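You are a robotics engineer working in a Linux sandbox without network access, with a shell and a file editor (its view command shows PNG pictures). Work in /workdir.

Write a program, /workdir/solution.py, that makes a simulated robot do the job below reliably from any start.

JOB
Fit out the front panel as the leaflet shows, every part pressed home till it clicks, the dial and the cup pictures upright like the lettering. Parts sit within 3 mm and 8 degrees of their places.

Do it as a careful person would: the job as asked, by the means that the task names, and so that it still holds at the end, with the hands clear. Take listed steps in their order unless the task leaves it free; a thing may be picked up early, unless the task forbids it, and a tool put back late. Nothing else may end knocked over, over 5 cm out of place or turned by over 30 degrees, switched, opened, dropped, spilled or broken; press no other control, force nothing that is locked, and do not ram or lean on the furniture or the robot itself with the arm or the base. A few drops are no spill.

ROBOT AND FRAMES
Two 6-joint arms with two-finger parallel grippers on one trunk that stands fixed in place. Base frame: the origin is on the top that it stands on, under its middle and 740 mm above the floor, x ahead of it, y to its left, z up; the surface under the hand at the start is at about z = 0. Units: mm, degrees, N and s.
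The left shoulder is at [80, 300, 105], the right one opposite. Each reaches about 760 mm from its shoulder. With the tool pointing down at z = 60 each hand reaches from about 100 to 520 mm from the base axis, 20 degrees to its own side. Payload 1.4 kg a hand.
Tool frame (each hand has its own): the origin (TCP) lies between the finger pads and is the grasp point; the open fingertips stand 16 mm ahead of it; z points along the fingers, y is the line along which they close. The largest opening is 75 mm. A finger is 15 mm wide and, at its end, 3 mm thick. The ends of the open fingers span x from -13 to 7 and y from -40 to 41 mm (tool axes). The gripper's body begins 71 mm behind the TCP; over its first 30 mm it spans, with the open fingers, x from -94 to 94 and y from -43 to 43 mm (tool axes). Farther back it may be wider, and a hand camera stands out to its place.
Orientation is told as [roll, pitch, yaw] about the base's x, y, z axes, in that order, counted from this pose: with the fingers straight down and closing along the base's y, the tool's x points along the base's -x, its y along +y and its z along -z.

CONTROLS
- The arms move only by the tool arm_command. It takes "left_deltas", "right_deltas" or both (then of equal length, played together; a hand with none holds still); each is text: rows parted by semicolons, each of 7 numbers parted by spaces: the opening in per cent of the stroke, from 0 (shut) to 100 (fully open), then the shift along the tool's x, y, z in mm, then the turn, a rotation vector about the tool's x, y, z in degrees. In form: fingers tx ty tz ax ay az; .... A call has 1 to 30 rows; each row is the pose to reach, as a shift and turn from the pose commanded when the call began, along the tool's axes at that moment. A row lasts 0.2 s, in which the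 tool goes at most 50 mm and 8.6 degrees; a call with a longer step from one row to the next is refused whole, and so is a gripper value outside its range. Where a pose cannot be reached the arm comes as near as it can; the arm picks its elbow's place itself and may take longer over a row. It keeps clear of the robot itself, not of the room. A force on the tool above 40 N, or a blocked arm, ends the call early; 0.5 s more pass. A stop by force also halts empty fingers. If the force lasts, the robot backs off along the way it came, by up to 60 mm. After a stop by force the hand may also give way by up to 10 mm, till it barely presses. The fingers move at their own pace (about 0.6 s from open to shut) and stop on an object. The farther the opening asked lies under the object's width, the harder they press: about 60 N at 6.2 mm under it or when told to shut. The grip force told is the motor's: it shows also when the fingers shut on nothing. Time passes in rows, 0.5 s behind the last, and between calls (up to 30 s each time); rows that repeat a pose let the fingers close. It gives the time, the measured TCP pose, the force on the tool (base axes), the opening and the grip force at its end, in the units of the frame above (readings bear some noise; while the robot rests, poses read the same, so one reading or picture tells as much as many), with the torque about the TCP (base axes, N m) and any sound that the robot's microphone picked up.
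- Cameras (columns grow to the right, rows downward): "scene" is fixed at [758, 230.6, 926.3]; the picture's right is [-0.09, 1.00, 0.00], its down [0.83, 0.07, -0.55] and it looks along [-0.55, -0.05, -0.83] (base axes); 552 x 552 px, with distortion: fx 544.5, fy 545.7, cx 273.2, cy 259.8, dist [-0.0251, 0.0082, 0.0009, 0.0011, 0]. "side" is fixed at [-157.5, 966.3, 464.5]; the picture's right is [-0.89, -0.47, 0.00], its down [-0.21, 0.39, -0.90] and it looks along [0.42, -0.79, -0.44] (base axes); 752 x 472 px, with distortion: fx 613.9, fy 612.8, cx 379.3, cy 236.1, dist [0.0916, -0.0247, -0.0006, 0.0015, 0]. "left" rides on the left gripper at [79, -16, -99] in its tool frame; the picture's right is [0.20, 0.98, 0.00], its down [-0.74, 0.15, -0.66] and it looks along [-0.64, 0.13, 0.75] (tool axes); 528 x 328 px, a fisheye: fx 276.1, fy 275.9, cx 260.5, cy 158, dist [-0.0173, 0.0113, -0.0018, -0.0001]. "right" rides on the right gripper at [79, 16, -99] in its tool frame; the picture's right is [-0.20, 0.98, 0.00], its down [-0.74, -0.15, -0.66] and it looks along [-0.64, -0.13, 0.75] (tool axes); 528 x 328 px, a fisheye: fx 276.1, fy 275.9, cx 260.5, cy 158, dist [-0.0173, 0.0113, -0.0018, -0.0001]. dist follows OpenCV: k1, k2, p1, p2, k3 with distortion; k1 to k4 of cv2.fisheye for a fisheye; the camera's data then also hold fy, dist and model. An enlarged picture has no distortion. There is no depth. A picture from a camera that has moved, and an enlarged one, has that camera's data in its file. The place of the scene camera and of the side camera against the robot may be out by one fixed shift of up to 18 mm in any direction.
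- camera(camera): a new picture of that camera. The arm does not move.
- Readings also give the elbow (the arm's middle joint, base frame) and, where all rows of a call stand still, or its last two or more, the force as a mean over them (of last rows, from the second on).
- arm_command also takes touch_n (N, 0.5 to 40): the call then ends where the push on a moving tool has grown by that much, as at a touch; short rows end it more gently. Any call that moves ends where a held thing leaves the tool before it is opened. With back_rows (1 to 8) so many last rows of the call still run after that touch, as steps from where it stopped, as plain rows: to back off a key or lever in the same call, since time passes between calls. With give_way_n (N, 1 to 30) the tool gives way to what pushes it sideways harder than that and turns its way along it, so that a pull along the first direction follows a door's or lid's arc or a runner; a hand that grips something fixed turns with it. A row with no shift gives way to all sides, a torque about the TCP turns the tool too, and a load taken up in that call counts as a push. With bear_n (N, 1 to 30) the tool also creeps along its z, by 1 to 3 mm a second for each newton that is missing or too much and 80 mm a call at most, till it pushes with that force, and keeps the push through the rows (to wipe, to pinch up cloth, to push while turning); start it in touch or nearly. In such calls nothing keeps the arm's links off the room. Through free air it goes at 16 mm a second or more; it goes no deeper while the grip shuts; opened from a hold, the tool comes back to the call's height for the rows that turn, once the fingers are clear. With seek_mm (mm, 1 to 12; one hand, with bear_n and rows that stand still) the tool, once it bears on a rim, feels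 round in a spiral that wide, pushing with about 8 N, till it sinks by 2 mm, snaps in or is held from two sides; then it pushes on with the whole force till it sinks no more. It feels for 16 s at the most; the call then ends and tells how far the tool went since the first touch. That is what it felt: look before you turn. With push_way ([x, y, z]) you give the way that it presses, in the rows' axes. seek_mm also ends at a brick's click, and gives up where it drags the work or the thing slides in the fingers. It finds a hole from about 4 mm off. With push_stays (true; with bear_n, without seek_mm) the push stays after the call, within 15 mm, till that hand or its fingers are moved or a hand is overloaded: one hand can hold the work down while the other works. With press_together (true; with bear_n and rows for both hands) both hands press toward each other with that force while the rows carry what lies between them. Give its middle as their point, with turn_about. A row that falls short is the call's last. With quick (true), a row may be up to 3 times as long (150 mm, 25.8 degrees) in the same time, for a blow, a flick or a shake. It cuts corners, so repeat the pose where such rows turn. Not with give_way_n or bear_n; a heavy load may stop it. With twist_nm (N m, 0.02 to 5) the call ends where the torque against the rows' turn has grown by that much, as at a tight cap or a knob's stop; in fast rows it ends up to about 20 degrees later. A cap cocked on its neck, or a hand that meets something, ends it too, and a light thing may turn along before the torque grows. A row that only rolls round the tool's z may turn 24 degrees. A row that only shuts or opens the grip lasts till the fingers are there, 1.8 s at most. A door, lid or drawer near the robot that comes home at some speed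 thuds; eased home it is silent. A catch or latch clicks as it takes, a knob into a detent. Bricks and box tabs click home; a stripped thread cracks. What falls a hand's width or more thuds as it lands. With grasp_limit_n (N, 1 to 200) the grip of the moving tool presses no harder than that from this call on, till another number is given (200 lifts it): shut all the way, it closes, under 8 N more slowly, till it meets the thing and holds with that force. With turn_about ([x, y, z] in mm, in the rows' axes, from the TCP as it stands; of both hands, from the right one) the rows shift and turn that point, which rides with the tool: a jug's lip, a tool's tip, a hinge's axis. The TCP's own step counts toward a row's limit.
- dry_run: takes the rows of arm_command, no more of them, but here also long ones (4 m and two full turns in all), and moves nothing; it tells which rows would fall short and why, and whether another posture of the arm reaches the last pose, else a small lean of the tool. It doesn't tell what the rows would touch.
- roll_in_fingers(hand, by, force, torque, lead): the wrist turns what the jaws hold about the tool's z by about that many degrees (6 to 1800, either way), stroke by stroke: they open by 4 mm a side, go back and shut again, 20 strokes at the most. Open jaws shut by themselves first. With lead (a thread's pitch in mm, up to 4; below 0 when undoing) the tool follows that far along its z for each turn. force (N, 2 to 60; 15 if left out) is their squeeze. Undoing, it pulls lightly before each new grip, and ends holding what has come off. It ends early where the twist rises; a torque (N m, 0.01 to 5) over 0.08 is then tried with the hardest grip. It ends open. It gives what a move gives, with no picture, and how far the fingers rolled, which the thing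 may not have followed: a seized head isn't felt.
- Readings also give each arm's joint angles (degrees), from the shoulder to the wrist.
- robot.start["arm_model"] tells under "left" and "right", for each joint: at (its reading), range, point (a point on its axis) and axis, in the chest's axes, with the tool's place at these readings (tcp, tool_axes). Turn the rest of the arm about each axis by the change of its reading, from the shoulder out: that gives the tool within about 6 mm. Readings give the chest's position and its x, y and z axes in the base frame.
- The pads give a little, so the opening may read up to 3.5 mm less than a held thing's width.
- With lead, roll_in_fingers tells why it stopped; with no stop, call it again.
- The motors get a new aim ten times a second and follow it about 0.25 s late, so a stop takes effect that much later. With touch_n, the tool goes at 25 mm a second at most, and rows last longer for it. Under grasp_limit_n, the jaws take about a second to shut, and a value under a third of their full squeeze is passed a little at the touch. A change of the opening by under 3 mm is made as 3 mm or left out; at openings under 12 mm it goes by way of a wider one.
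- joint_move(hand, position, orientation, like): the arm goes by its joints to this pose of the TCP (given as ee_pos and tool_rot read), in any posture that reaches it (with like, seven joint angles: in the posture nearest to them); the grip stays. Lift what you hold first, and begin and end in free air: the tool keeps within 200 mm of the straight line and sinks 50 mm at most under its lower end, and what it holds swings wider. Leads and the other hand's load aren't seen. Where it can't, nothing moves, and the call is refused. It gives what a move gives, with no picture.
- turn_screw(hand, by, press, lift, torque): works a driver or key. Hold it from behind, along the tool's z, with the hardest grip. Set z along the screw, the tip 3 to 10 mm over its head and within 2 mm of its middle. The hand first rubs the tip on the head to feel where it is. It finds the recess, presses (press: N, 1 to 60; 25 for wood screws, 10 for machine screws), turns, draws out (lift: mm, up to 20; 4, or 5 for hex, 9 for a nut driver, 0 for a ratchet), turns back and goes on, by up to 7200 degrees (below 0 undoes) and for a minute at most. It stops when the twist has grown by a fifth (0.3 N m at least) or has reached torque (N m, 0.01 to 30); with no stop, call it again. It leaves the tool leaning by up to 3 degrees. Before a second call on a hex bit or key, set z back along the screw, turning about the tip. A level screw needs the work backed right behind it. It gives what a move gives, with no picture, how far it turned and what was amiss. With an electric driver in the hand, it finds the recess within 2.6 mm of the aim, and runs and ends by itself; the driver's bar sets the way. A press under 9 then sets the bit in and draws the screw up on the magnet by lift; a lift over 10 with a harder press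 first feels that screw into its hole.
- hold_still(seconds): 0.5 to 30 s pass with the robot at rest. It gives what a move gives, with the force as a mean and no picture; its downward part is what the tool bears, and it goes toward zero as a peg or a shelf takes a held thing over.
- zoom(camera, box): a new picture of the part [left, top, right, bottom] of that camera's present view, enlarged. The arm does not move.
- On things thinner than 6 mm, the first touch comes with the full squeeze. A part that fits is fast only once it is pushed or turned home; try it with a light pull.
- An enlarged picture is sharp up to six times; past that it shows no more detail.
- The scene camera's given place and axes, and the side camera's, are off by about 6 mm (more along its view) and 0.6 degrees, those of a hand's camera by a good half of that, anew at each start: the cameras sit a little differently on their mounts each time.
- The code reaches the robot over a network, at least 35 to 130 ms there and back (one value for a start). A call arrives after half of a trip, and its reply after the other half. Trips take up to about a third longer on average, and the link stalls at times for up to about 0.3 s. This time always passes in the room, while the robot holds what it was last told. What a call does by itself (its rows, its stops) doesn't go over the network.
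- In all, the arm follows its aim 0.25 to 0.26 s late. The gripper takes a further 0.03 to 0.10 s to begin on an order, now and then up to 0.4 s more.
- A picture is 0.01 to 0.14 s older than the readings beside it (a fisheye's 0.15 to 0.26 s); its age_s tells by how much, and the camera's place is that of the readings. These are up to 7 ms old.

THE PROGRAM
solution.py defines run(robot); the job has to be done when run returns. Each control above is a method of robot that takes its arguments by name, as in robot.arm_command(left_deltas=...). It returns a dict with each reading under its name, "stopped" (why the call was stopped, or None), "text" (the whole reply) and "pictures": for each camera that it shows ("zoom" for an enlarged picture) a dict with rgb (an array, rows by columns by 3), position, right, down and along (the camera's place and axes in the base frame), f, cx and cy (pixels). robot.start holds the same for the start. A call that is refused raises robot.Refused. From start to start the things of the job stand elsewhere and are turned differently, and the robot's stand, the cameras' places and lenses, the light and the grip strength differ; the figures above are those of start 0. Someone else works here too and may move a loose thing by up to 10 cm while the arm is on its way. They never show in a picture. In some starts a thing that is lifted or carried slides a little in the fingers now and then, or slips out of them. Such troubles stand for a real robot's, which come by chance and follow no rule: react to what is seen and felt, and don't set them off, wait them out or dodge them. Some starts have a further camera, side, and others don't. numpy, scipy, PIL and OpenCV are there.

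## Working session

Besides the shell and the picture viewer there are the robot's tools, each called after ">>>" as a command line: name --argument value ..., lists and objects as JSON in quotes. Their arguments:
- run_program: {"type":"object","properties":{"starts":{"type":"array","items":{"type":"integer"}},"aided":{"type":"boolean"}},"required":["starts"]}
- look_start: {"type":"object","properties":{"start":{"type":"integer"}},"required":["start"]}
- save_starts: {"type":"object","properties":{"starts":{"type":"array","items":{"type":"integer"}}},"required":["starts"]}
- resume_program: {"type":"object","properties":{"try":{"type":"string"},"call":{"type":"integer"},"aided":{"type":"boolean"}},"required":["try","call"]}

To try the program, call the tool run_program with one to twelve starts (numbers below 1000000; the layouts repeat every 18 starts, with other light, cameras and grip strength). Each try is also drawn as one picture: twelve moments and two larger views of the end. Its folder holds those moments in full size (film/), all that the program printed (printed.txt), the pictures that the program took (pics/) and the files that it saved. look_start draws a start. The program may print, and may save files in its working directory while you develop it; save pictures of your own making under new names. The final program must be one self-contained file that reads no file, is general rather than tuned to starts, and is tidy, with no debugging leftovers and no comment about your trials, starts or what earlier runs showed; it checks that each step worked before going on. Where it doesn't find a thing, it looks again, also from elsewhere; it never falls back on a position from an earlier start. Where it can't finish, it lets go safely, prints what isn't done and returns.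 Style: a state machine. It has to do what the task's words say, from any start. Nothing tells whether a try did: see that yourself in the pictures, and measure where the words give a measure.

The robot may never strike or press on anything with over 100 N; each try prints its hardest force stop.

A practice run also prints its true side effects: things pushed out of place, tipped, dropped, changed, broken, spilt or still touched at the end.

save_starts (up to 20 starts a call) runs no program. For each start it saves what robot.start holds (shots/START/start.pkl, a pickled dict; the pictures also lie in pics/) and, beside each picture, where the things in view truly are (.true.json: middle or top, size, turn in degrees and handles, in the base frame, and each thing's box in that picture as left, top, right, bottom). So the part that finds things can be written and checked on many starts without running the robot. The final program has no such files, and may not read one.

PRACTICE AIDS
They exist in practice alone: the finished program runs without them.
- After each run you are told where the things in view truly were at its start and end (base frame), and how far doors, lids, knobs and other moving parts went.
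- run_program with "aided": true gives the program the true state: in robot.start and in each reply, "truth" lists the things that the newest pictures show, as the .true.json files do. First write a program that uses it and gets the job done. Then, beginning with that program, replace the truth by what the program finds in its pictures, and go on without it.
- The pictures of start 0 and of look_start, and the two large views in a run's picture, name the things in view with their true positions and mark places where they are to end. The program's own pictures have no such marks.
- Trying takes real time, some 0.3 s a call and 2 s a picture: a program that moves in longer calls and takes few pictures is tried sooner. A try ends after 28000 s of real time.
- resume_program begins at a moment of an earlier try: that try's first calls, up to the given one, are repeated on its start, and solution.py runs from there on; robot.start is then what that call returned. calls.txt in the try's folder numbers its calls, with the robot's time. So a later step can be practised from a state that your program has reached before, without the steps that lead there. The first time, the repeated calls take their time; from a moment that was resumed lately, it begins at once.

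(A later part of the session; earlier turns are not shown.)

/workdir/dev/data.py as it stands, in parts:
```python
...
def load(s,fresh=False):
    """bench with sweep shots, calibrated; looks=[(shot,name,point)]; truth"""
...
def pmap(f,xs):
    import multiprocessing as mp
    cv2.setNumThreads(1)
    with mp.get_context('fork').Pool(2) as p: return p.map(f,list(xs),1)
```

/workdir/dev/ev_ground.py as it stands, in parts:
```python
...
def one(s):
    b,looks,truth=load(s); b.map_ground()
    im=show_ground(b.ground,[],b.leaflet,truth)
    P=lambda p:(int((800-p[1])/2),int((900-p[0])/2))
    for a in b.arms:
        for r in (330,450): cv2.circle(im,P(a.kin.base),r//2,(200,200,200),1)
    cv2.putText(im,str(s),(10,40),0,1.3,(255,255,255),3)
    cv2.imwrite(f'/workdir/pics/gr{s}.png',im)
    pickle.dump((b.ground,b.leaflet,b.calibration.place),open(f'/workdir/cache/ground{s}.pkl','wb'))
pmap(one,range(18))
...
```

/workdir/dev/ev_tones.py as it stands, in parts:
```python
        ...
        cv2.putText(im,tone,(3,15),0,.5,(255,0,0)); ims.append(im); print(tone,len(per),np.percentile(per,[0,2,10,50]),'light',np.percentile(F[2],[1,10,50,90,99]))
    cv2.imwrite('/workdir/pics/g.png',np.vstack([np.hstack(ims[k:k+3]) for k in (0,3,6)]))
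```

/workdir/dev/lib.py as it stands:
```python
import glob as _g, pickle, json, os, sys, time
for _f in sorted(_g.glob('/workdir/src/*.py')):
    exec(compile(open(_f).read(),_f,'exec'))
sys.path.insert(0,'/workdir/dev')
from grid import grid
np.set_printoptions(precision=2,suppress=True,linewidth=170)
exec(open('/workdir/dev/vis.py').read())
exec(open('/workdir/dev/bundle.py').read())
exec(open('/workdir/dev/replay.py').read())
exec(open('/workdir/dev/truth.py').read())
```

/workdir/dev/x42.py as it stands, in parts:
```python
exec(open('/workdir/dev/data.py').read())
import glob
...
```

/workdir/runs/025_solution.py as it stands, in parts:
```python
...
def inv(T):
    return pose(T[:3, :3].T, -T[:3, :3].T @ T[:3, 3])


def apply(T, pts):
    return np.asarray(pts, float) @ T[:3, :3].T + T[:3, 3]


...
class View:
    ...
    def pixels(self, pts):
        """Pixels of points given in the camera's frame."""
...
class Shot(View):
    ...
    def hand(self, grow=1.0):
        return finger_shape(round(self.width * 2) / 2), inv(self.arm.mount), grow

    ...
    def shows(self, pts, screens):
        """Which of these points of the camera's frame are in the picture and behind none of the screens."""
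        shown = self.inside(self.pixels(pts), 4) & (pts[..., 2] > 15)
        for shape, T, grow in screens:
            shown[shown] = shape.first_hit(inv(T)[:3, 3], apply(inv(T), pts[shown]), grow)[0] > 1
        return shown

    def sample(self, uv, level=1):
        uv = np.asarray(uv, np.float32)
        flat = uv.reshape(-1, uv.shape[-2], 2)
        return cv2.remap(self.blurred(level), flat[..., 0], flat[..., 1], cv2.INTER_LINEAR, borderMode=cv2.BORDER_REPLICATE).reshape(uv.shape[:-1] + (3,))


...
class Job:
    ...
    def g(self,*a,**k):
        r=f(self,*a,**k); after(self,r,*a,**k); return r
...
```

```bash
cd /workdir && cat dev/build.py; cat src/a_geom.py src/b_kin.py; sed -n 45,170p src/d_shape.py
```

```text
import sys,glob
# usage: build.py [main file] ; concatenates src/*.py (+ experiment main)
parts=sys.argv[1:] 
if len(parts)==0: files=sorted(glob.glob('/workdir/src/*.py'))
else:
    upto=parts[0]; files=[f for f in sorted(glob.glob('/workdir/src/*.py')) if f.split('/')[-1][0]<=upto]+parts[1:]
open('/workdir/solution.py','w').write('\n'.join(open(f).read().rstrip('\n')+'\n\n' for f in files).rstrip('\n')+'\n')
import collections
import contextlib
import copy
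import functools
import math
import re
import numpy as np
import cv2
from scipy import ndimage, optimize

# --------------------------------------------------------------------------- geometry
EX, EY, EZ = np.eye(3)
TOOL_DOWN = np.diag([-1.0, 1.0, -1.0])


def unit(v):
    return v / max(float(np.linalg.norm(v)), 1e-12)


def rot(vec):
    """Rotation matrix of a rotation vector in degrees."""
    return cv2.Rodrigues(np.radians(np.asarray(vec, float)))[0]


def rotvec(R):
    """Rotation vector in degrees of a rotation matrix."""
    return np.degrees(cv2.Rodrigues(np.ascontiguousarray(R, float))[0].ravel())


def angle(R):
    return math.degrees(math.acos(min(1.0, max(-1.0, (R[0, 0] + R[1, 1] + R[2, 2] - 1) / 2))))


def between(a, b):
    return math.degrees(math.acos(min(1.0, max(-1.0, float(unit(a) @ unit(b))))))


def align(a, b):
    """The shortest rotation that takes direction a to direction b."""
    axis = np.cross(a, b)
    if np.linalg.norm(axis) < 1e-9:
        axis = np.cross(a, EX if abs(unit(a)[0]) < 0.9 else EY)
    return rot(unit(axis) * between(a, b))


def wrap(a):
    return (a + 180.0) % 360.0 - 180.0


def pose(R=np.eye(3), p=(0.0, 0.0, 0.0)):
    T = np.eye(4)
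    T[:3, :3] = R
    T[:3, 3] = p
    return T


def shift(x, y, z):
    return pose(p=(x, y, z))


def turn(x, y, z):
    return pose(rot((x, y, z)))


def inv(T):
    return pose(T[:3, :3].T, -T[:3, :3].T @ T[:3, 3])


def apply(T, pts):
    return np.asarray(pts, float) @ T[:3, :3].T + T[:3, 3]


def apply_each(stack, point):
    return stack[..., :3, :3] @ np.asarray(point, float) + stack[..., :3, 3]


def raised(T, dz):
    return shift(0, 0, dz) @ T


def blend(A, B, s):
    return pose(A[:3, :3] @ rot(rotvec(A[:3, :3].T @ B[:3, :3]) * s), A[:3, 3] + (B[:3, 3] - A[:3, 3]) * s)


def apart(A, B):
    """Distance in mm and degrees between two poses."""
    return float(np.linalg.norm(A[:3, 3] - B[:3, 3])), angle(A[:3, :3].T @ B[:3, :3])


def from_rpy(rpy):
    return rot((0, 0, rpy[2])) @ rot((0, rpy[1], 0)) @ rot((rpy[0], 0, 0)) @ TOOL_DOWN


def to_rpy(R):
    M = R @ TOOL_DOWN
    return [math.degrees(math.atan2(M[2, 1], M[2, 2])), math.degrees(math.asin(min(1.0, max(-1.0, -M[2, 0])))),
            math.degrees(math.atan2(M[1, 0], M[0, 0]))]


def orthonormal(M):
    U, _, Vt = np.linalg.svd(M)
    return U @ Vt

# --------------------------------------------------------------------------- kinematics
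class Kinematics:
    """One arm: a turning base, three pitch joints, a sideways wrist joint and the roll.

    Its six angles q are the azimuth, the three pitches, the sideways lean and the roll, in degrees;
    they differ from the robot's joint readings only by signs and offsets.
    """
    MOVING = [0, 1, 3, 4, 5, 6]
    MASSES = [0.0, 1.47, 0.98, 0.87, 0.0, 0.9]

    def __init__(self, model, chest):
        pts = np.array(model["point"], float)[self.MOVING] + chest
        axes = np.array(model["axis"], float)[self.MOVING]
        at = np.array(model["at"], float)[self.MOVING]
        tool = pose(orthonormal(np.array(model["tool_axes"], float).T), np.array(model["tcp"]) + chest)
        self.base = np.array([pts[0, 0], pts[0, 1], pts[1, 2]])
        n = unit(axes[1])
        out = np.cross(n, EZ)
        wrist = pts[5] + axes[5] * ((pts[4] - pts[5]) @ axes[5])
        links = [pts[2] - pts[1], pts[3] - pts[2], wrist - pts[3]]
        self.reach_out = float((pts[1] - self.base) @ out)
        self.lengths = np.array([math.hypot(v @ out, v[2]) for v in links])
        pitch = [math.degrees(math.atan2(v @ out, v[2])) % 360 for v in links]
        pitch[0] = wrap(pitch[0])
        self.tip = -apply(inv(tool), wrist)
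        frame = rot((0, 0, math.degrees(math.atan2(out[1], out[0])))) @ rot((0, pitch[2], 0))
        lean, roll = self._wrist(frame.T @ tool[:3, :3])
        q = np.array([math.degrees(math.atan2(out[1], out[0])), pitch[0], pitch[1] - pitch[0], pitch[2] - pitch[1], lean, roll])
        self.sign = np.sign([axes[0] @ EZ, axes[1] @ n, axes[2] @ n, axes[3] @ n, axes[4] @ frame[:, 0], axes[5] @ tool[:3, 2]])
        self.offset = q - self.sign * at
        limits = np.array(model["range"], float)[self.MOVING] * self.sign[:, None] + self.offset[:, None]
        self.low, self.high = limits.min(1), limits.max(1)

    @staticmethod
    def _wrist(M):
        return math.degrees(math.atan2(-M[1, 2], M[2, 2])), math.degrees(math.atan2(-M[0, 1], M[0, 0]))

    def from_reading(self, angles):
        return self.sign * np.array(angles, float)[self.MOVING] + self.offset

    def to_reading(self, q):
        angles = np.zeros(7)
        angles[self.MOVING] = (q - self.offset) * self.sign
        return angles

    def chain(self, q):
        """For one set of angles or a stack: the tool's pose, with a point on each joint's axis and that axis."""
        a = np.radians(q)[..., None]
        cos, sin, pitch = np.cos(a), np.sin(a), np.cumsum(a[..., 1:4, :], -2)
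        out, n = cos[..., 0, :] * EX + sin[..., 0, :] * EY, cos[..., 0, :] * EY - sin[..., 0, :] * EX
        along = out[..., None, :] * np.sin(pitch) + EZ * np.cos(pitch)
        pts, axes, T = np.empty(a.shape[:-1] + (3,)), np.empty(a.shape[:-1] + (3,)), np.zeros(a.shape[:-2] + (4, 4))
        pts[..., 0, :], pts[..., 1, :] = self.base, self.base + self.reach_out * out
        pts[..., 2:5, :] = pts[..., 1:2, :] + np.cumsum(along * self.lengths[:, None], -2)
        pts[..., 5, :] = pts[..., 4, :]
        x, ahead = out * np.cos(pitch[..., 2, :]) - EZ * np.sin(pitch[..., 2, :]), along[..., 2, :]
        y, z = n * cos[..., 4, :] + ahead * sin[..., 4, :], ahead * cos[..., 4, :] - n * sin[..., 4, :]
        axes[..., 0, :], axes[..., 1:4, :], axes[..., 4, :], axes[..., 5, :] = EZ, n[..., None, :], x, z
        T[..., :3, 0], T[..., :3, 1], T[..., :3, 2] = x * cos[..., 5, :] + y * sin[..., 5, :], y * cos[..., 5, :] - x * sin[..., 5, :], z
        T[..., :3, 3], T[..., 3, 3] = pts[..., 4, :] + T[..., :3, :3] @ self.tip, 1.0
        return T, pts, axes

    def fk(self, q):
        return self.chain(q)[0]

    def jacobian(self, q, point):
        """The shift in mm of a point of the tool and its turn in degrees (base axes) for one degree of each joint."""
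        T, pts, axes = self.chain(q)
        return np.vstack([np.cross(axes, apply(T, point) - pts).T * math.radians(1), axes.T])

    def torques(self, q, point, force):
        """The torques in N m with which a point of the tool exerts a force."""
        return force @ self.jacobian(q, point)[:3] / math.radians(1000)

    def loads(self, q):
        """The torque in N m that the arm's own weight puts on each joint."""
        T, pts, axes = self.chain(q)
        centres = np.array([pts[0], (pts[1] + pts[2]) / 2, (pts[2] + pts[3]) / 2, (pts[3] + pts[4]) / 2, pts[4], apply(T, (-40, 0, -105))])
        arms = ((centres[None] - pts[:, None]) * np.triu(np.tile(self.MASSES, (6, 1)))[..., None]).sum(1)
        return (axes * np.cross(arms, -0.00981 * EZ)).sum(1)

    def ik(self, T):
        """The elbow-up angles for one tool pose or a stack of them; nan where the arm is too short."""
        R = T[..., :3, :3]
        w = T[..., :3, 3] - R @ self.tip - self.base
        radius, azimuth = np.hypot(w[..., 0], w[..., 1]), np.arctan2(w[..., 1], w[..., 0])
        ca, sa = np.cos(azimuth)[..., None], np.sin(azimuth)[..., None]
        out, across, up = ca * R[..., 0, :] + sa * R[..., 1, :], ca * R[..., 1, :] - sa * R[..., 0, :], R[..., 2, :]
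        pitch = np.arctan2(out[..., 2], up[..., 2]) % (2 * math.pi)
        sp, cp = np.sin(pitch), np.cos(pitch)
        a, b, c = self.lengths
        u, v = radius - self.reach_out - c * sp, w[..., 2] - c * cp
        bend = (u * u + v * v - a * a - b * b) / (2 * a * b)
        elbow = np.arccos(np.where((np.abs(bend) < 1) & (radius > 40), bend, np.nan))
        shoulder = np.arctan2(u, v) - np.arctan2(b * np.sin(elbow), a + b * bend)
        lean = np.arctan2(-across[..., 2], out[..., 2] * sp + up[..., 2] * cp)
        roll = np.arctan2(up[..., 1] * sp - out[..., 1] * cp, out[..., 0] * cp - up[..., 0] * sp)
        return np.degrees(np.stack([azimuth, shoulder, elbow, pitch - shoulder - elbow, lean, roll], -1))

    def slack(self, q):
        """Degrees to the nearest end of a joint, the stretched elbow included; below 0 out of reach."""
        room = np.minimum(np.minimum(q - self.low, self.high - q).min(-1), (q[..., 2] - 12) / 2)
        return np.nan_to_num(room, nan=-99.0)
    if mat.mean() < (0.01 if previous is None else 0.15):
        return np.ones(3, np.float32) if previous is None else previous
    return (MAT / np.median(x[mat], 0)).astype(np.float32)


# --------------------------------------------------------------------------- shapes
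def rect(w, d, z, x=0.0, y=0.0):
    return np.array([[x + w / 2, y - d / 2, z], [x + w / 2, y + d / 2, z], [x - w / 2, y + d / 2, z], [x - w / 2, y - d / 2, z]])


def circle(dia, z, x=0.0, y=0.0, n=24):
    a = np.arange(n) * 2 * math.pi / n
    return np.stack([x + dia / 2 * np.cos(a), y + dia / 2 * np.sin(a), np.full(n, float(z))], 1)


def lathe(profile, n=24):
    return [circle(dia, z, n=n) for dia, z in profile]


def flat(points, z):
    return np.array([[x, y, z] for x, y in points], float)


def bevelled(w, d, z, c):
    return np.array([[sx * (w / 2 - a * c), sy * (d / 2 - (1 - a) * c), z]
                     for sx, sy, order in ((1, -1, (1, 0)), (1, 1, (0, 1)), (-1, 1, (1, 0)), (-1, -1, (0, 1))) for a in order])


class Solid:
    """A convex body lofted through rings of points, which run anticlockwise and rise."""

    def __init__(self, tone, rings, outlined=True, opaque=True):
        rings = np.array(rings, float)
        k, n = rings.shape[:2]
        self.tone, self.outlined, self.opaque, self.verts = TONE_NAMES.index(tone), outlined, opaque, rings.reshape(-1, 3)
        faces = [[r * n + i, r * n + (i + 1) % n, (r + 1) * n + (i + 1) % n, (r + 1) * n + i] for r in range(k - 1) for i in range(n)]
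        faces += [list(range(n))[::-1], list(range((k - 1) * n, k * n))]
        self.normals = np.array([unit(np.cross(self.verts[f], np.roll(self.verts[f], -1, 0)).sum(0)) for f in faces])
        self.offsets = (self.normals @ self.verts.T).max(1)
        owner = {(f[i], f[(i + 1) % len(f)]): j for j, f in enumerate(faces) for i in range(len(f))}
        self.edges = np.array([(a, b, j, owner[b, a]) for (a, b), j in owner.items()])
        self.centre = (self.verts.min(0) + self.verts.max(0)) / 2
        self.radius = float(np.linalg.norm(self.verts - self.centre, axis=1).max())

    def entry(self, eye, rays, grow):
        """Where each ray from the eye enters, as a share of its length; inf for a miss."""
        rate = self.normals @ rays.T
        t = (self.offsets + grow - self.normals @ eye)[:, None] / np.where(np.abs(rate) < 1e-9, 1e-9, rate)
        enter, leave = np.where(rate <= -1e-9, t, 0.0).max(0), np.where(rate > -1e-9, t, np.inf).min(0)
        return np.where(enter < leave, enter, np.inf)


class Mark:
    """A line on a face that looks up the shape's z; its tone lies to the left of it."""

    def __init__(self, tone, pts, closed=True, near_side=False):
        pts = np.array(pts, float)
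        self.tone, self.closed, self.near_side = TONE_NAMES.index(tone), closed, near_side
        self.a, self.b = (pts, np.roll(pts, -1, 0)) if closed else (pts[:-1], pts[1:])


class Shape:
    """Solids and the marks on them."""

    def __init__(self, solids, marks=()):
        self.solids, self.marks = [s for s in solids if s.opaque], list(marks)
        self.verts = np.vstack([s.verts for s in solids])
        self.radius = float(np.linalg.norm(self.verts, axis=1).max())
        a, b, tone, left, right, rim = [], [], [], [], [], []
        for s in solids:
            if s.outlined:
                a.append(s.verts[s.edges[:, 0]]), b.append(s.verts[s.edges[:, 1]])
                left.append(s.normals[s.edges[:, 2]]), right.append(s.normals[s.edges[:, 3]])
                tone.append(np.full(len(s.edges), s.tone)), rim.append(np.zeros(len(s.edges), bool))
        for m in self.marks:
            up = np.tile(EZ, (len(m.a), 1))
            a.append(m.a), b.append(m.b), left.append(up), right.append(np.cross(m.b - m.a, EZ) if m.near_side else -up)
            tone.append(np.full(len(m.a), m.tone)), rim.append(np.ones(len(m.a), bool))
        self.a, self.b, self.tone, self.left, self.right, self.marked = (np.concatenate(x) for x in (a, b, tone, left, right, rim))

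    def first_hit(self, eye, pts, grow=0.0):
        """The share of the way to each point at which the shape is met, and the tone there (-1 for none)."""
        share, tone, rays = np.full(len(pts), np.inf), np.full(len(pts), -1), pts - eye
        to = np.array([s.centre for s in self.solids]) - eye
        off = (to ** 2).sum(1)[:, None] - (to @ rays.T) ** 2 / np.einsum("ij,ij->i", rays, rays)
        for solid, distance in zip(self.solids, off):
            k = np.nonzero(distance < (solid.radius + 2 * abs(grow)) ** 2)[0]
            if len(k):
                entry = solid.entry(eye, rays[k], grow)
                tone[k[entry < share[k]]] = solid.tone
                share[k] = np.minimum(share[k], entry)
        return share, tone

    def paint(self, eye, pts):
        """The tone that shows on the way to each point, closed marks included (-1 for none)."""
        share, tone = self.first_hit(eye, pts)
        for m in self.marks:
            if m.closed and eye[2] > m.a[0, 2]:
                at = eye + (pts - eye) * ((m.a[0, 2] - eye[2]) / np.minimum(pts[:, 2:] - eye[2], -1e-6))
                side = (m.b - m.a)[:, 0] * (at[:, 1:2] - m.a[:, 1]) - (m.b - m.a)[:, 1] * (at[:, :1] - m.a[:, 0])
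                tone[(side > 0).all(1)] = m.tone
                tone[(side < 0).all(1)] = TONE_NAMES.index("chrome")
        return tone

    def outline(self, eye, step):
        """Points about a step apart on the edges that show from the eye: their edges and shares along them."""
        view = eye - self.a
        shown = np.nonzero(((view * self.left).sum(1) > 0) & ((view * self.right).sum(1) <= 0))[0]
        ends = np.cumsum(np.linalg.norm(self.b[shown] - self.a[shown], axis=1))
        along = np.arange(step / 2, ends[-1], step) if len(shown) else np.zeros(0)
        k = np.searchsorted(ends, along)
        starts = np.concatenate([[0.0], ends])[k]
        edge, share = shown[k], (along - starts) / (ends[k] - starts)
        pts, tangent = self.on_edges(edge, share)
        if len(self.solids) > 1:
            away = np.cross(tangent, eye - pts)
            beside = pts + 0.8 * away / np.maximum(np.linalg.norm(away, axis=1, keepdims=True), 1e-9)
            keep = self.first_hit(eye, pts, -0.25)[0] > 1
            keep &= self.marked[edge] | (self.first_hit(eye, beside)[1] != self.tone[edge])
            edge, share = edge[keep], share[keep]
        return edge, share

    def on_edges(self, edge, share):
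        d = self.b[edge] - self.a[edge]
        return self.a[edge] + d * share[:, None], d / np.linalg.norm(d, axis=1, keepdims=True)
```

```bash
cd /workdir && cut -c1-190 src/e_models.py; python3 dev/build.py; python3 - <<'E'
import ast,collections,re
src=open('solution.py').read(); t=ast.parse(src)
names=collections.Counter(n.id for n in ast.walk(t) if isinstance(n,ast.Name) and isinstance(n.ctx,ast.Load)); attrs=collections.Counter(n.attr for n in ast.walk(t) if isinstance(n,ast.Attribute) and isinstance(n.ctx,ast.Load))
for n in ast.walk(t):
    if isinstance(n,(ast.FunctionDef,ast.ClassDef)) and not names[n.name] and not attrs[n.name] and not n.name.startswith('__'): print('unused def',n.name)
    if isinstance(n,ast.Attribute) and isinstance(n.ctx,ast.Store) and not attrs[n.attr]: print('unused attr',n.attr)
    if isinstance(n,ast.Name) and isinstance(n.ctx,ast.Store) and not names[n.id] and not attrs[n.id] and n.id!='_': print('unused name',n.id)
    if isinstance(n,(ast.Import,ast.ImportFrom)):
        for a in n.names:
            if not names[a.asname or a.name]: print('unused import',a.name)
    if isinstance(n,ast.FunctionDef):
        used={x.id for x in ast.walk(n) if isinstance(x,ast.Name) and isinstance(x.ctx,ast.Load)}
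        for a in n.args.args:
            if a.arg not in used and a.arg not in('self','cls'): print('unused arg',n.name,a.arg)
        for x in ast.walk(n):
            if isinstance(x,ast.Name) and isinstance(x.ctx,ast.Store) and x.id not in used and x.id!='_': print('unused local',n.name,x.id)
print(len(src.splitlines()),max(map(len,src.splitlines())),sum(len(l)>140 for l in src.splitlines()))
E
```

```text
# --------------------------------------------------------------------------- the parts, the panel and the hand
def cup(x, half, foot, top):
    """The outlines of a cup picture: its body without the handle, and its saucer."""
    return [[(x - foot, -3.9), (x + foot, -3.9), (x + half, top), (x - half, top)],
            [(x - half, -5.9), (x + half, -5.9), (x + half, -4.8), (x - half, -4.8)]]


CAP_PICTURES = {
    "white": ("ink", cup(-0.45, 4.6, 2.7, 1.4)),
    "yellow": ("ink", cup(-0.45, 4.6, 2.7, 5.4)),
    "green": ("white", cup(-4.75, 2.95, 1.75, 1.4) + cup(3.85, 2.95, 1.75, 1.4)),
    "blue": ("white", cup(-4.75, 2.95, 1.75, 5.4) + cup(3.85, 2.95, 1.75, 5.4)),
    "red": ("white", [[(-3.8, -3.8), (3.8, -3.8), (3.8, 3.8), (-3.8, 3.8)]]),
}


def cap_shape(colour):
    ink, outlines = CAP_PICTURES[colour]
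    rings = [bevelled(20.1, 18.1, -8.5, 0.01), bevelled(21.8, 19.8, -7.6, 0.85), bevelled(21.8, 19.8, 7.6, 0.85), bevelled(20.1, 18.1, 8.5, 0.01)]
    return Shape([Solid(colour, rings)], [Mark(ink, flat(o, 8.5)) for o in outlines])


def gauge_shape():
    def needle(*points):
        return Mark("red", flat(points, 15.9) @ rot((0, 0, 225)).T, closed=False)
    return Shape([Solid("black", lathe([(42.8, -17.5), (45.8, -16), (45.8, 4.6)], 16)),
                  Solid("chrome", lathe([(54, 4.6), (54, 15.3), (51.7, 16.9)], 32), opaque=False),
                  Solid("chrome", lathe([(54, 4.6), (54, 13.6)], 16), outlined=False)],
                 [Mark("white", circle(47.2, 14.6, n=32)), needle((3, -0.7), (16, -0.35)), needle((16, 0.35), (3, 0.7)),
                  needle((-3, 0.9), (-6.2, 0.9), (-6.2, -0.9), (-3, -0.9))])


DIAL_Z, DIAL_CELL, DIAL_SPAN = 14.6, 0.4, np.arange(-60, 61) * 0.4


def dial_ink():
    """What is printed on the gauge's dial, from 0 to 1, on the cells of DIAL_SPAN; rows run along y."""
    ink = np.zeros((484, 484), np.uint8)

    def stroke(bearing, near_end, far_end, mm):
        way = np.array([math.cos(math.radians(bearing)), -math.sin(math.radians(bearing))])
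        cv2.line(ink, *(tuple(int(v) for v in 242 + 10 * r * way) for r in (near_end, far_end)), 255, int(mm * 10))
    for k in range(21):
        stroke(225 - 13.5 * k, 19.5 if k % 5 else 17.2, 21.6, 0.4)
    for ends in ((0, 0, 4.7), (-5, 0, 1.6), (0, 7, 1.2), (7, 17, 0.6)):
        stroke(225, *ends)
    for text, x, y, width in (("0", -8.8, -8.5, 3.8), ("4", -11.4, 4.7, 4), ("8", -0.1, 12.3, 3.8), ("12", 11.2, 4.7, 7.6), ("16", 8.6, -8.4, 7.6), ("bar", 0, -13.3, 11)):
        glyphs = cv2.putText(np.zeros((90, 200), np.uint8), text, (10, 70), cv2.FONT_HERSHEY_SIMPLEX, 2.2, 255, 5)
        left, top, w, h = cv2.boundingRect(glyphs)
        patch = ink[int(215 - 10 * y):, int(242 + 10 * x - 5 * width):][:54, :int(10 * width)]
        np.maximum(patch, cv2.resize(glyphs[top:top + h, left:left + w], patch.shape[::-1]), out=patch)
    return cv2.resize(ink[::-1].astype(np.float32) / 255, (121, 121), interpolation=cv2.INTER_AREA)


DIAL_INK = dial_ink()


def lens_shape(tone):
    return Shape([Solid("black", lathe([(9, -17), (11.5, -15.5), (11.5, 3)], 16)),
                  Solid("chrome", lathe([(18, 3), (18, 4.8)], 16), outlined=False),
                  Solid(tone, lathe([(16.5, 4.8), (16.5, 14.2), (11.9, 16.3), (5, 17)], 16))])


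def rocker_shape():
    def paddle(side):
        foot = rect(21, 14, 7.5, 0, 7 * side)
        return Solid("red", [foot, np.array([[x, y, 14 + 2.5 * abs(y) / 14] for x, y, _ in foot])])
    flange = [bevelled(24.3, 32.2, 3.5, 0.01), bevelled(26.8, 34.7, 4.75, 1.25), bevelled(26.8, 34.7, 6.25, 1.25), bevelled(24.3, 32.2, 7.5, 0.01)]
    return Shape([Solid("black", [rect(18.8, 26.8, -16.4), rect(21.2, 29.2, -15.2), rect(21.2, 29.2, 3.5)]),
                  Solid("black", flange), paddle(1), paddle(-1)])


def knob_shape():
    return Shape([Solid("brown", lathe([(42.1, -14), (42.3, 8.5), (33.2, 13)], 32))], [Mark("brown", circle(21.7, 14)[::-1])])


@functools.lru_cache(None)
def finger_shape(opening):
    """Both fingers and the plate that carries them, in the tool's frame."""
    def ring(side, z):
        front, rear = np.interp(z, [-62, 10.3, 16], [9.4, 8.2, 7.1]), np.interp(z, [-62, -50.4, 5.3, 16], [-70, -61, -15, -4])
        inner, outer = np.interp(z, [-50.4, -12, 16], [2.7, 0.7, -0.2]), np.interp(z, [-50.4, -12, 16], [21.9, 6.3, 2.0])
        return rect(front - rear, outer - inner, z, (front + rear) / 2, side * (opening + inner + outer) / 2)
    solids = [Solid("dark", [rect(100, 130, z, -44) for z in (-100, -62)], outlined=False)]
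    for side in (-1, 1):
        solids += [Solid("dark", [ring(side, z) for z in (-62, -50.4)], outlined=False),
                   Solid("dark", [ring(side, z) for z in (-50.4, -12)]), Solid("dark", [ring(side, z) for z in (-12, 5.3, 10.3, 16)])]
    return Shape(solids)


PANEL_TOP, BOARD_TOP = 34.0, 8.0
SOCKET_X, SHAFT_X = [-67.0, -36.0, -5.0, 26.0, 57.0], [-190.0, 190.0]


def panel_shape():
    """The bare panel: the origin is the middle of its top, x runs along the lettering."""
    solids = [Solid("steel", [rect(439.8, 109.1, z) for z in (-PANEL_TOP, 0)], outlined=False),
              Solid("black", [rect(164, 35.7, z, -5) for z in (0, 6.7)], opaque=False)]
    solids += [Solid("black", [rect(8, 21, z, -82.5 + 31 * k) for z in (0, 6.7)], outlined=False) for k in range(6)]
    marks = [Mark("steel", rect(439.8, 109.1, 0)), Mark("steel", circle(49.1, 0, -125)[::-1], near_side=True),
             Mark("steel", rect(24.1, 32.45, 0, 141.8)[::-1], near_side=True)]
    marks += [Mark("gold", circle(6.1, 0.1, x, n=12)) for x in SOCKET_X]
    for side, x in zip((-1, 1), SHAFT_X):
        marks.append(Mark("steel", circle(14.8, 0, 100, 22 * side, 16)[::-1], near_side=True))
        solids += [Solid("gold", [circle(22.5, z, x, n=6) for z in (0, 5.3)]),
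                   Solid("steel", [circle(7, z, x, n=8) for z in (5.3, 20)], outlined=False),
                   Solid("black", [rect(164, 7.35, z, -5, 14.2 * side) for z in (0, 6.7)], outlined=False)]
    return Shape(solids, marks)


PANEL = panel_shape()


def stand_shape(bases):
    """The mast at the origin and the feet of the arms."""
    solids = [Solid("dark", lathe([(108, 0), (108, 45), (76, 110)], 12)), Solid("dark", [circle(60, 50, 8, n=12), circle(60, 900, -290, n=12)])]
    for x, y, _ in bases:
        solids += [Solid("dark", [rect(80, 210, z, x, y) for z in (0, 10)]), Solid("dark", [circle(110, z, x, y, 12) for z in (0, 190)])]
    return Shape(solids)


def leaflet_shape():
    """The leaflet on its stand: the origin is the middle of its foot, y points to the back."""
    return Shape([Solid("white", [rect(424, 196, 0, 0, 97), rect(424, 8, 268, 0, 138)])])


LEAFLET = leaflet_shape()
unused import optimize
unused local paint share
unused local look_down part
unused attr flat
unused attr floor
unused attr flat
unused attr floor
2490 171 32
```

```bash
cd /workdir && cat > dev/x32.py <<'E'
exec(open('/workdir/dev/data.py').read())
def one(s):
    b,looks,truth=load(s); L=pickle.load(open(f'/workdir/cache/ground{s}.pkl','rb'))[1]
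    if L is None: return np.zeros((290,420,3),np.uint8)
    u,v=np.meshgrid(np.arange(420)-210.0,289.0-np.arange(290)); pts=apply(L,np.dstack([u,v*0.458,v*0.889+1]))
    out=np.zeros((290,420,3)); best=np.zeros((290,420))
    for shot in b.shots+[x[0] for x in looks]+b.cal_shots:
        c=apply(inv(shot.pose),pts); ok=shot.shows(c,[shot.hand(2)]); w=ok*ok.mean()**.5*shot.f[0]/np.linalg.norm(c,axis=2)
        if ok.any():
            m=w>best; out[m]=shot.sample(shot.pixels(c),.4)[m]; best[m]=w[m]
    im=out.clip(0,255).astype(np.uint8)[:,:,::-1].copy(); cv2.putText(im,str(s),(4,22),0,.8,(0,0,255),2); return im
ims=pmap(one,range(18))
cv2.imwrite('/workdir/pics/g.png',np.vstack([np.hstack(ims[3*k:3*k+3]) for k in range(6)]))
E
timeout 500 python3 dev/x32.py
```

```text
(no output)
```

View /workdir/pics/g.png

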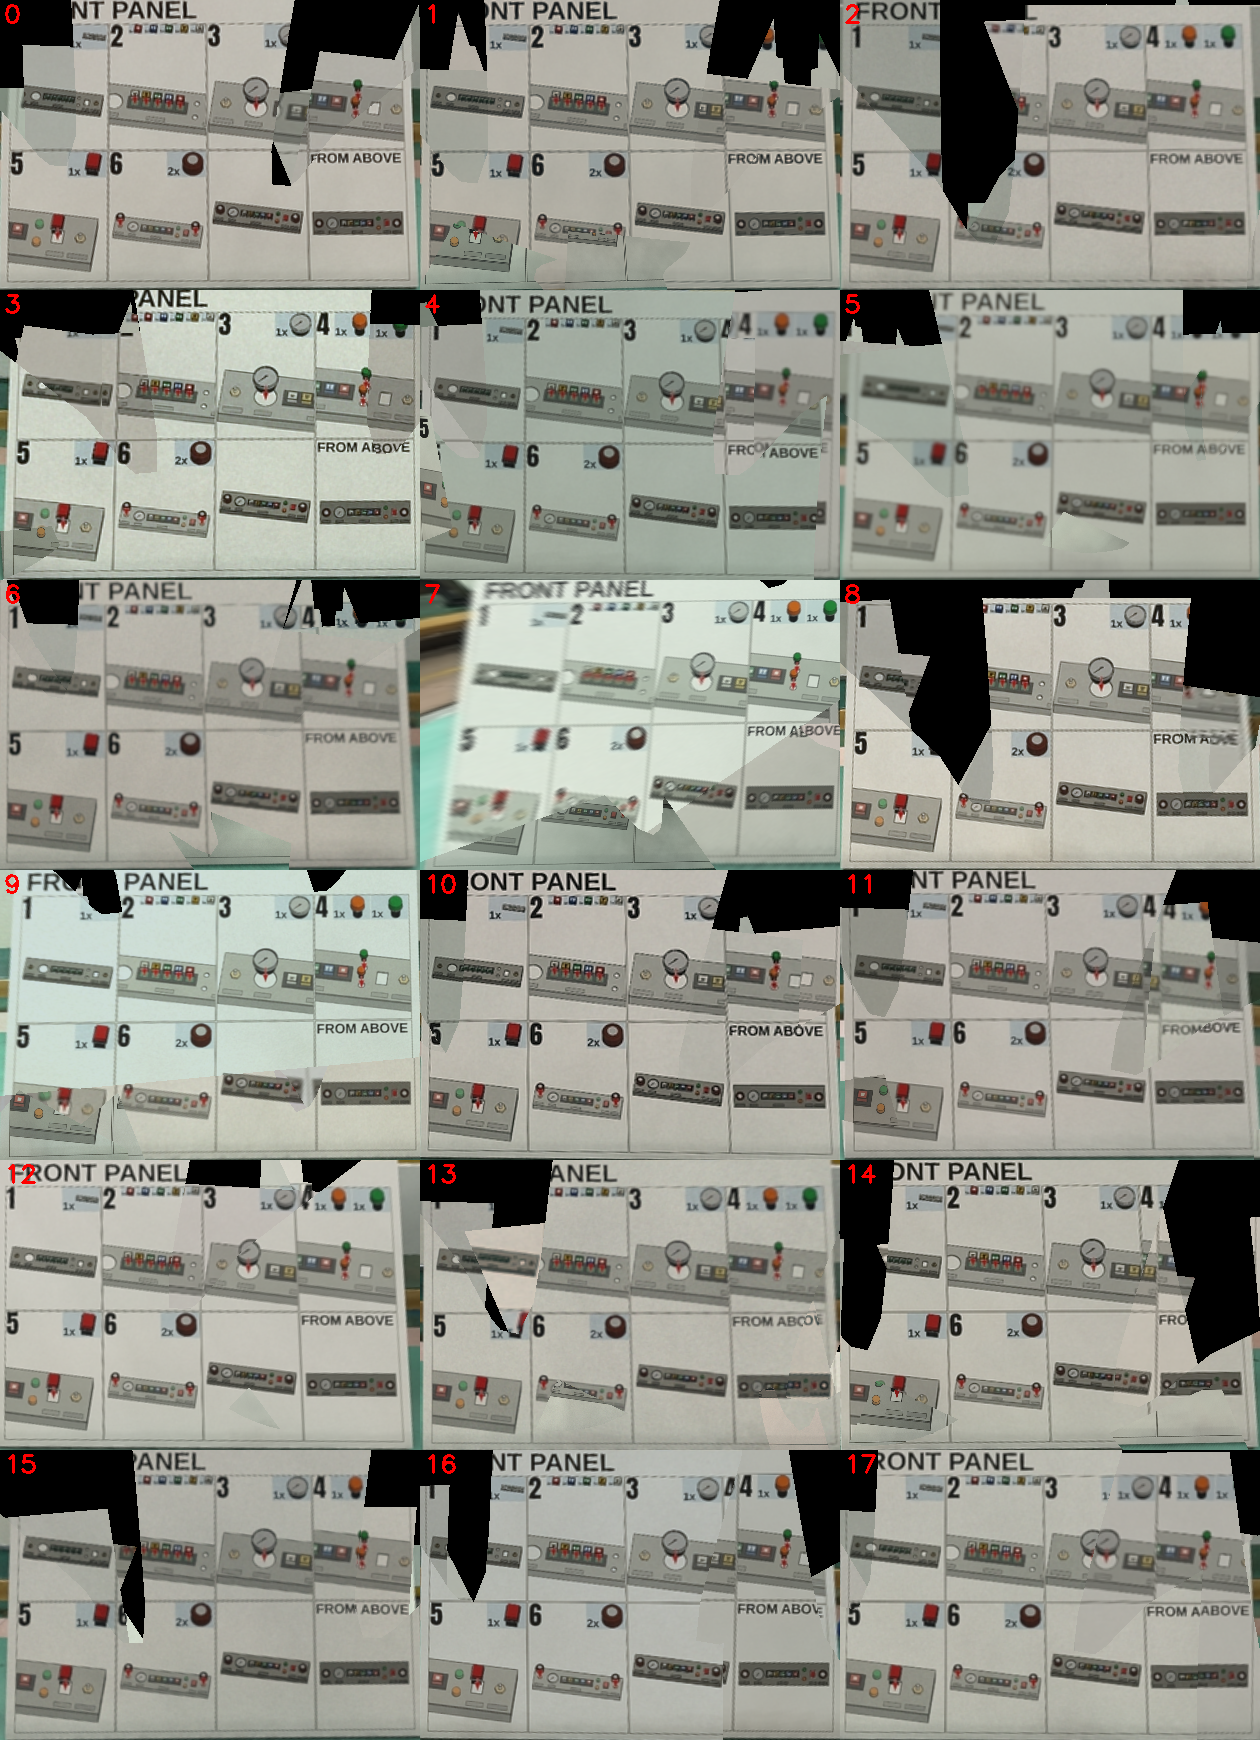

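```bash
cd /workdir && awk 'length>136 {print FILENAME":"FNR": "$0}' src/*.py | sed 's/^src\///; s/:  */: /' | cut -c1-200
```

```text
b_kin.py:59: T[..., :3, 0], T[..., :3, 1], T[..., :3, 2] = x * cos[..., 5, :] + y * sin[..., 5, :], y * cos[..., 5, :] - x * sin[..., 5, :], z
b_kin.py:78: centres = np.array([pts[0], (pts[1] + pts[2]) / 2, (pts[2] + pts[3]) / 2, (pts[3] + pts[4]) / 2, pts[4], apply(T, (-40, 0, -105))])
c_camera.py:35: return (uv[..., 0] >= border) & (uv[..., 0] <= self.w - 1 - border) & (uv[..., 1] >= border) & (uv[..., 1] <= self.h - 1 - border)
e_models.py:19: rings = [bevelled(20.1, 18.1, -8.5, 0.01), bevelled(21.8, 19.8, -7.6, 0.85), bevelled(21.8, 19.8, 7.6, 0.85), bevelled(20.1, 18.1, 8.5, 0.01)]
e_models.py:47: for text, x, y, width in (("0", -8.8, -8.5, 3.8), ("4", -11.4, 4.7, 4), ("8", -0.1, 12.3, 3.8), ("12", 11.2, 4.7, 7.6), ("16", 8.6, -8.4, 7.6), ("bar", 0, -13.3, 11)):
e_models.py:68: flange = [bevelled(24.3, 32.2, 3.5, 0.01), bevelled(26.8, 34.7, 4.75, 1.25), bevelled(26.8, 34.7, 6.25, 1.25), bevelled(24.3, 32.2, 7.5, 0.01)]
e_models.py:116: solids = [Solid("dark", lathe([(108, 0), (108, 45), (76, 110)], 12)), Solid("dark", [circle(60, 50, 8, n=12), circle(60, 900, -290, n=12)])]
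e_models.py:118: solids += [Solid("dark", [rect(80, 210, z, x, y) for z in (0, 10)]), Solid("dark", [circle(110, z, x, y, 12) for z in (0, 190)])]
f_fit.py:44: return cv2.remap(self.blurred(level), flat[..., 0], flat[..., 1], cv2.INTER_LINEAR, borderMode=cv2.BORDER_REPLICATE).reshape(uv.shape[:-1] + (3,))
f_fit.py:149: TURNED = [cv2.GaussianBlur(cv2.warpAffine(DIAL_INK, cv2.getRotationMatrix2D((60, 60), -a, 1), (121, 121)), (0, 0), 1.2)[::3, ::3] for a in range(0, 360, 5)]
g_arm.py:147: self.command([self.lead(self.q + best[1] * s, way * (0.6 + 0.4 * s)) for s in (0.0, 0.3, 0.6, 0.85, 1.0, 1.0)] + [self.lead(goal, 0)])
g_arm.py:155: self.command([self.lead(start + (q - start) * s, way, -EZ * (since + (newtons - since) * s)) for s in (0.25, 0.5, 0.75, 1, 1, 1)])
g_arm.py:208: fit = max((Fit([shot], fingers, inv(shift(*s) @ given), prior, (30, 20, 12, 8, 5, 3), 1.5) for s in starts), key=lambda f: f.support)
h_parts.py:24: grips = [(turn(0, 0, bearing - 90) @ shift(0, 0, z) @ pose(TOOL_DOWN) @ turn(0, tilt, 0) @ shift(-2, 0, self.depth - 16), width, z)
i_terrain.py:44: FINGER_EDGE = np.array([(7, 16), (1.5, 16), (-4, 16), (-9.5, 10.6), (-15, 5.3), (-26, -4.5), (-37, -14), (-48, -23), (-59, -32), (-70, -41), (-81, -49),
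i_terrain.py:92: pts = np.hstack([on_hand(T, [-83, -40, 3, 1, -10, -45, -3], side * (wide[k] + [24, 19, 19, 1, 4, 10, 10]), [-65, -74, -74, 11, -12, -42, -42])
i_terrain.py:93: for side in (1, -1)] + [on_hand(T, [89, 53, -79], np.array([-18, -4, 0]) * arm.side, [-113, -106, -90]), on_links(joints, axes)])
i_terrain.py:97: from_block(foot[..., 0] - 44, foot[..., 1] - 108, z - 64), np.linalg.norm(pts - joints[:, 1:2], axis=2) - 53])
j_plan.py:88: for yaw in range(0, 360, 360 if len(part.pinches) * len(part.spins) > 12 and abs(up[2]) > 0.99 and not part.pictured else 30)])
j_plan.py:119: cost += sum(12 * alike(hands, failed) for other, failed in shunned if other is arm) - (0 if hand is None else 3 * alike(hands, hand))
j_plan.py:132: total = put[..., 0] + np.minimum(self.stop_values, 500)[:, None] + np.linalg.norm(self.stops[:, :3, 3] - arm.tool()[:3, 3], axis=1)[:, None] / 300
j_plan.py:146: cost = strain(arm, terrain, T, 0.0, 2.0)[0] + (tilt_of(T) / 12) ** 2 + np.linalg.norm(T[:, :3, :3] - arm.tool()[:3, :3], axis=(1, 2)) / 2
j_plan.py:188: q = np.vstack([np.linspace(a, b, 2 + int((np.abs(b - a) / [2, 2, 2, 4, 4, 6]).max())) for a, b in zip(corners, corners[1:])]) + bent
j_plan.py:199: return len(q) / 10 + travel[-1] / 150 + shortfall(gap, wanted(gap, 22), 3).max() + shortfall(T[:, 2, 3], wanted(T[:, 2, 3], 80), 12).max()
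j_plan.py:204: [tucked(middle[0], middle[5])], [tucked(arm.q[0], arm.q[5]), tucked(goal[0], goal[5])], [tucked(arm.q[0], goal[5]), tucked(goal[0], goal[5])],
j_plan.py:210: vias = [arm.q + (goal - arm.q) * share * chance.uniform(0.5, 1.3, 6) + chance.normal([0, -12, 0, 0, 0, 0], [20, 10, 18, 18, 15, 15])
k_survey.py:15: weight = cv2.resize((clear * steep ** 5 * (250 / shot.pose[2, 3]) ** 2).astype(np.float32), (shot.w, shot.h), interpolation=cv2.INTER_NEAREST)
k_survey.py:18: weight, rgb = (cv2.warpPerspective(x, H, self.SIZE[::-1], flags=cv2.INTER_LINEAR | cv2.WARP_INVERSE_MAP) for x in (weight, shot.blurred(1)))
k_survey.py:69: (steel, -0.3, (-143, -107, -18, 18)), (steel, 0.2, (107, 128, -12, 12)), (steel, 0.1, (-172, -153, -18, 18)),
l_sight.py:78: colours = sum(np.minimum(1.0, window.like(tone) * 14 - 5)[m].sum() if TONE_NAMES[tone] != "chrome" else 0.0 for tone, m in masks.items())
l_sight.py:189: rough = sorted((Sighting(shot, part, back @ T, near(back @ T, (6, 6, 4, 12, 12, 20), back[:3, :3]), screens) for T in starts), key=lambda s: -s.evidence)
l_sight.py:214: outlines = cv2.findContours(cv2.morphologyEx(white.astype(np.uint8), cv2.MORPH_OPEN, np.ones((4, 4))), cv2.RETR_EXTERNAL, cv2.CHAIN_APPROX_SIMPLE)[0]
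m_bench.py:50: terrain.stack(np.vstack([circle(190, 0, *joints[0, :2]), circle(170, 0, *joints[2, :2]), circle(220, 0, *hand[:2, 3])]), 500)
m_bench.py:58: cost = shortfall(room, 85, 22) + 1e3 * (room < 38) + Overhead.distance(self.calibration.place) / 150 + shortfall(Overhead.distance((0, 0)), 200, 30)
m_bench.py:62: wishes = [((r - radius) / 25) ** 2 for r in reach for radius in (230, 310, 390)] + [shortfall(far, np.maximum(*reach), 30) for far in (340, 420)]
m_bench.py:113: wanted = (Overhead.distance(self.calibration.place) < 560) & (np.min([Overhead.distance(arm.kin.base) for arm in self.arms], 0) < 680)
m_bench.py:137: points = sorted(apply(self.calibration.panel(), [(x, 0, 0) for x in (-140, -70, 0, 70, 140)]), key=lambda p: np.linalg.norm(p - arm.kin.base))
m_bench.py:262: if sighting and sighting.quality > part.least / 2 and (sighting.shown < 0.8 or not sighting.good) and sighting.agreement > 0.6:
n_job.py:91: self.planner = Planner(part, bench.seat(part), {arm: bench.terrain(arm, part) for arm in bench.arms}, bench.free_spots(part), self.tried)
n_job.py:185: seen = hold is None or hold.see(shot, [*screens, (PANEL, inv(shot.pose) @ bench.calibration.panel(), -1.0)]) and hold.sighting.readable
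n_job.py:196: return shift(*ahead * np.cross(across, EZ) + aside * across + height * EZ) @ self.part.seated(self.hold.pose, self.seat) @ inv(self.hold.local)
n_job.py:249: force = self.push(arm.angles_for(self.hand_for(self.release)), self.PUSHES if self.release < 2.5 and self.height() < 7 else (4,))
```

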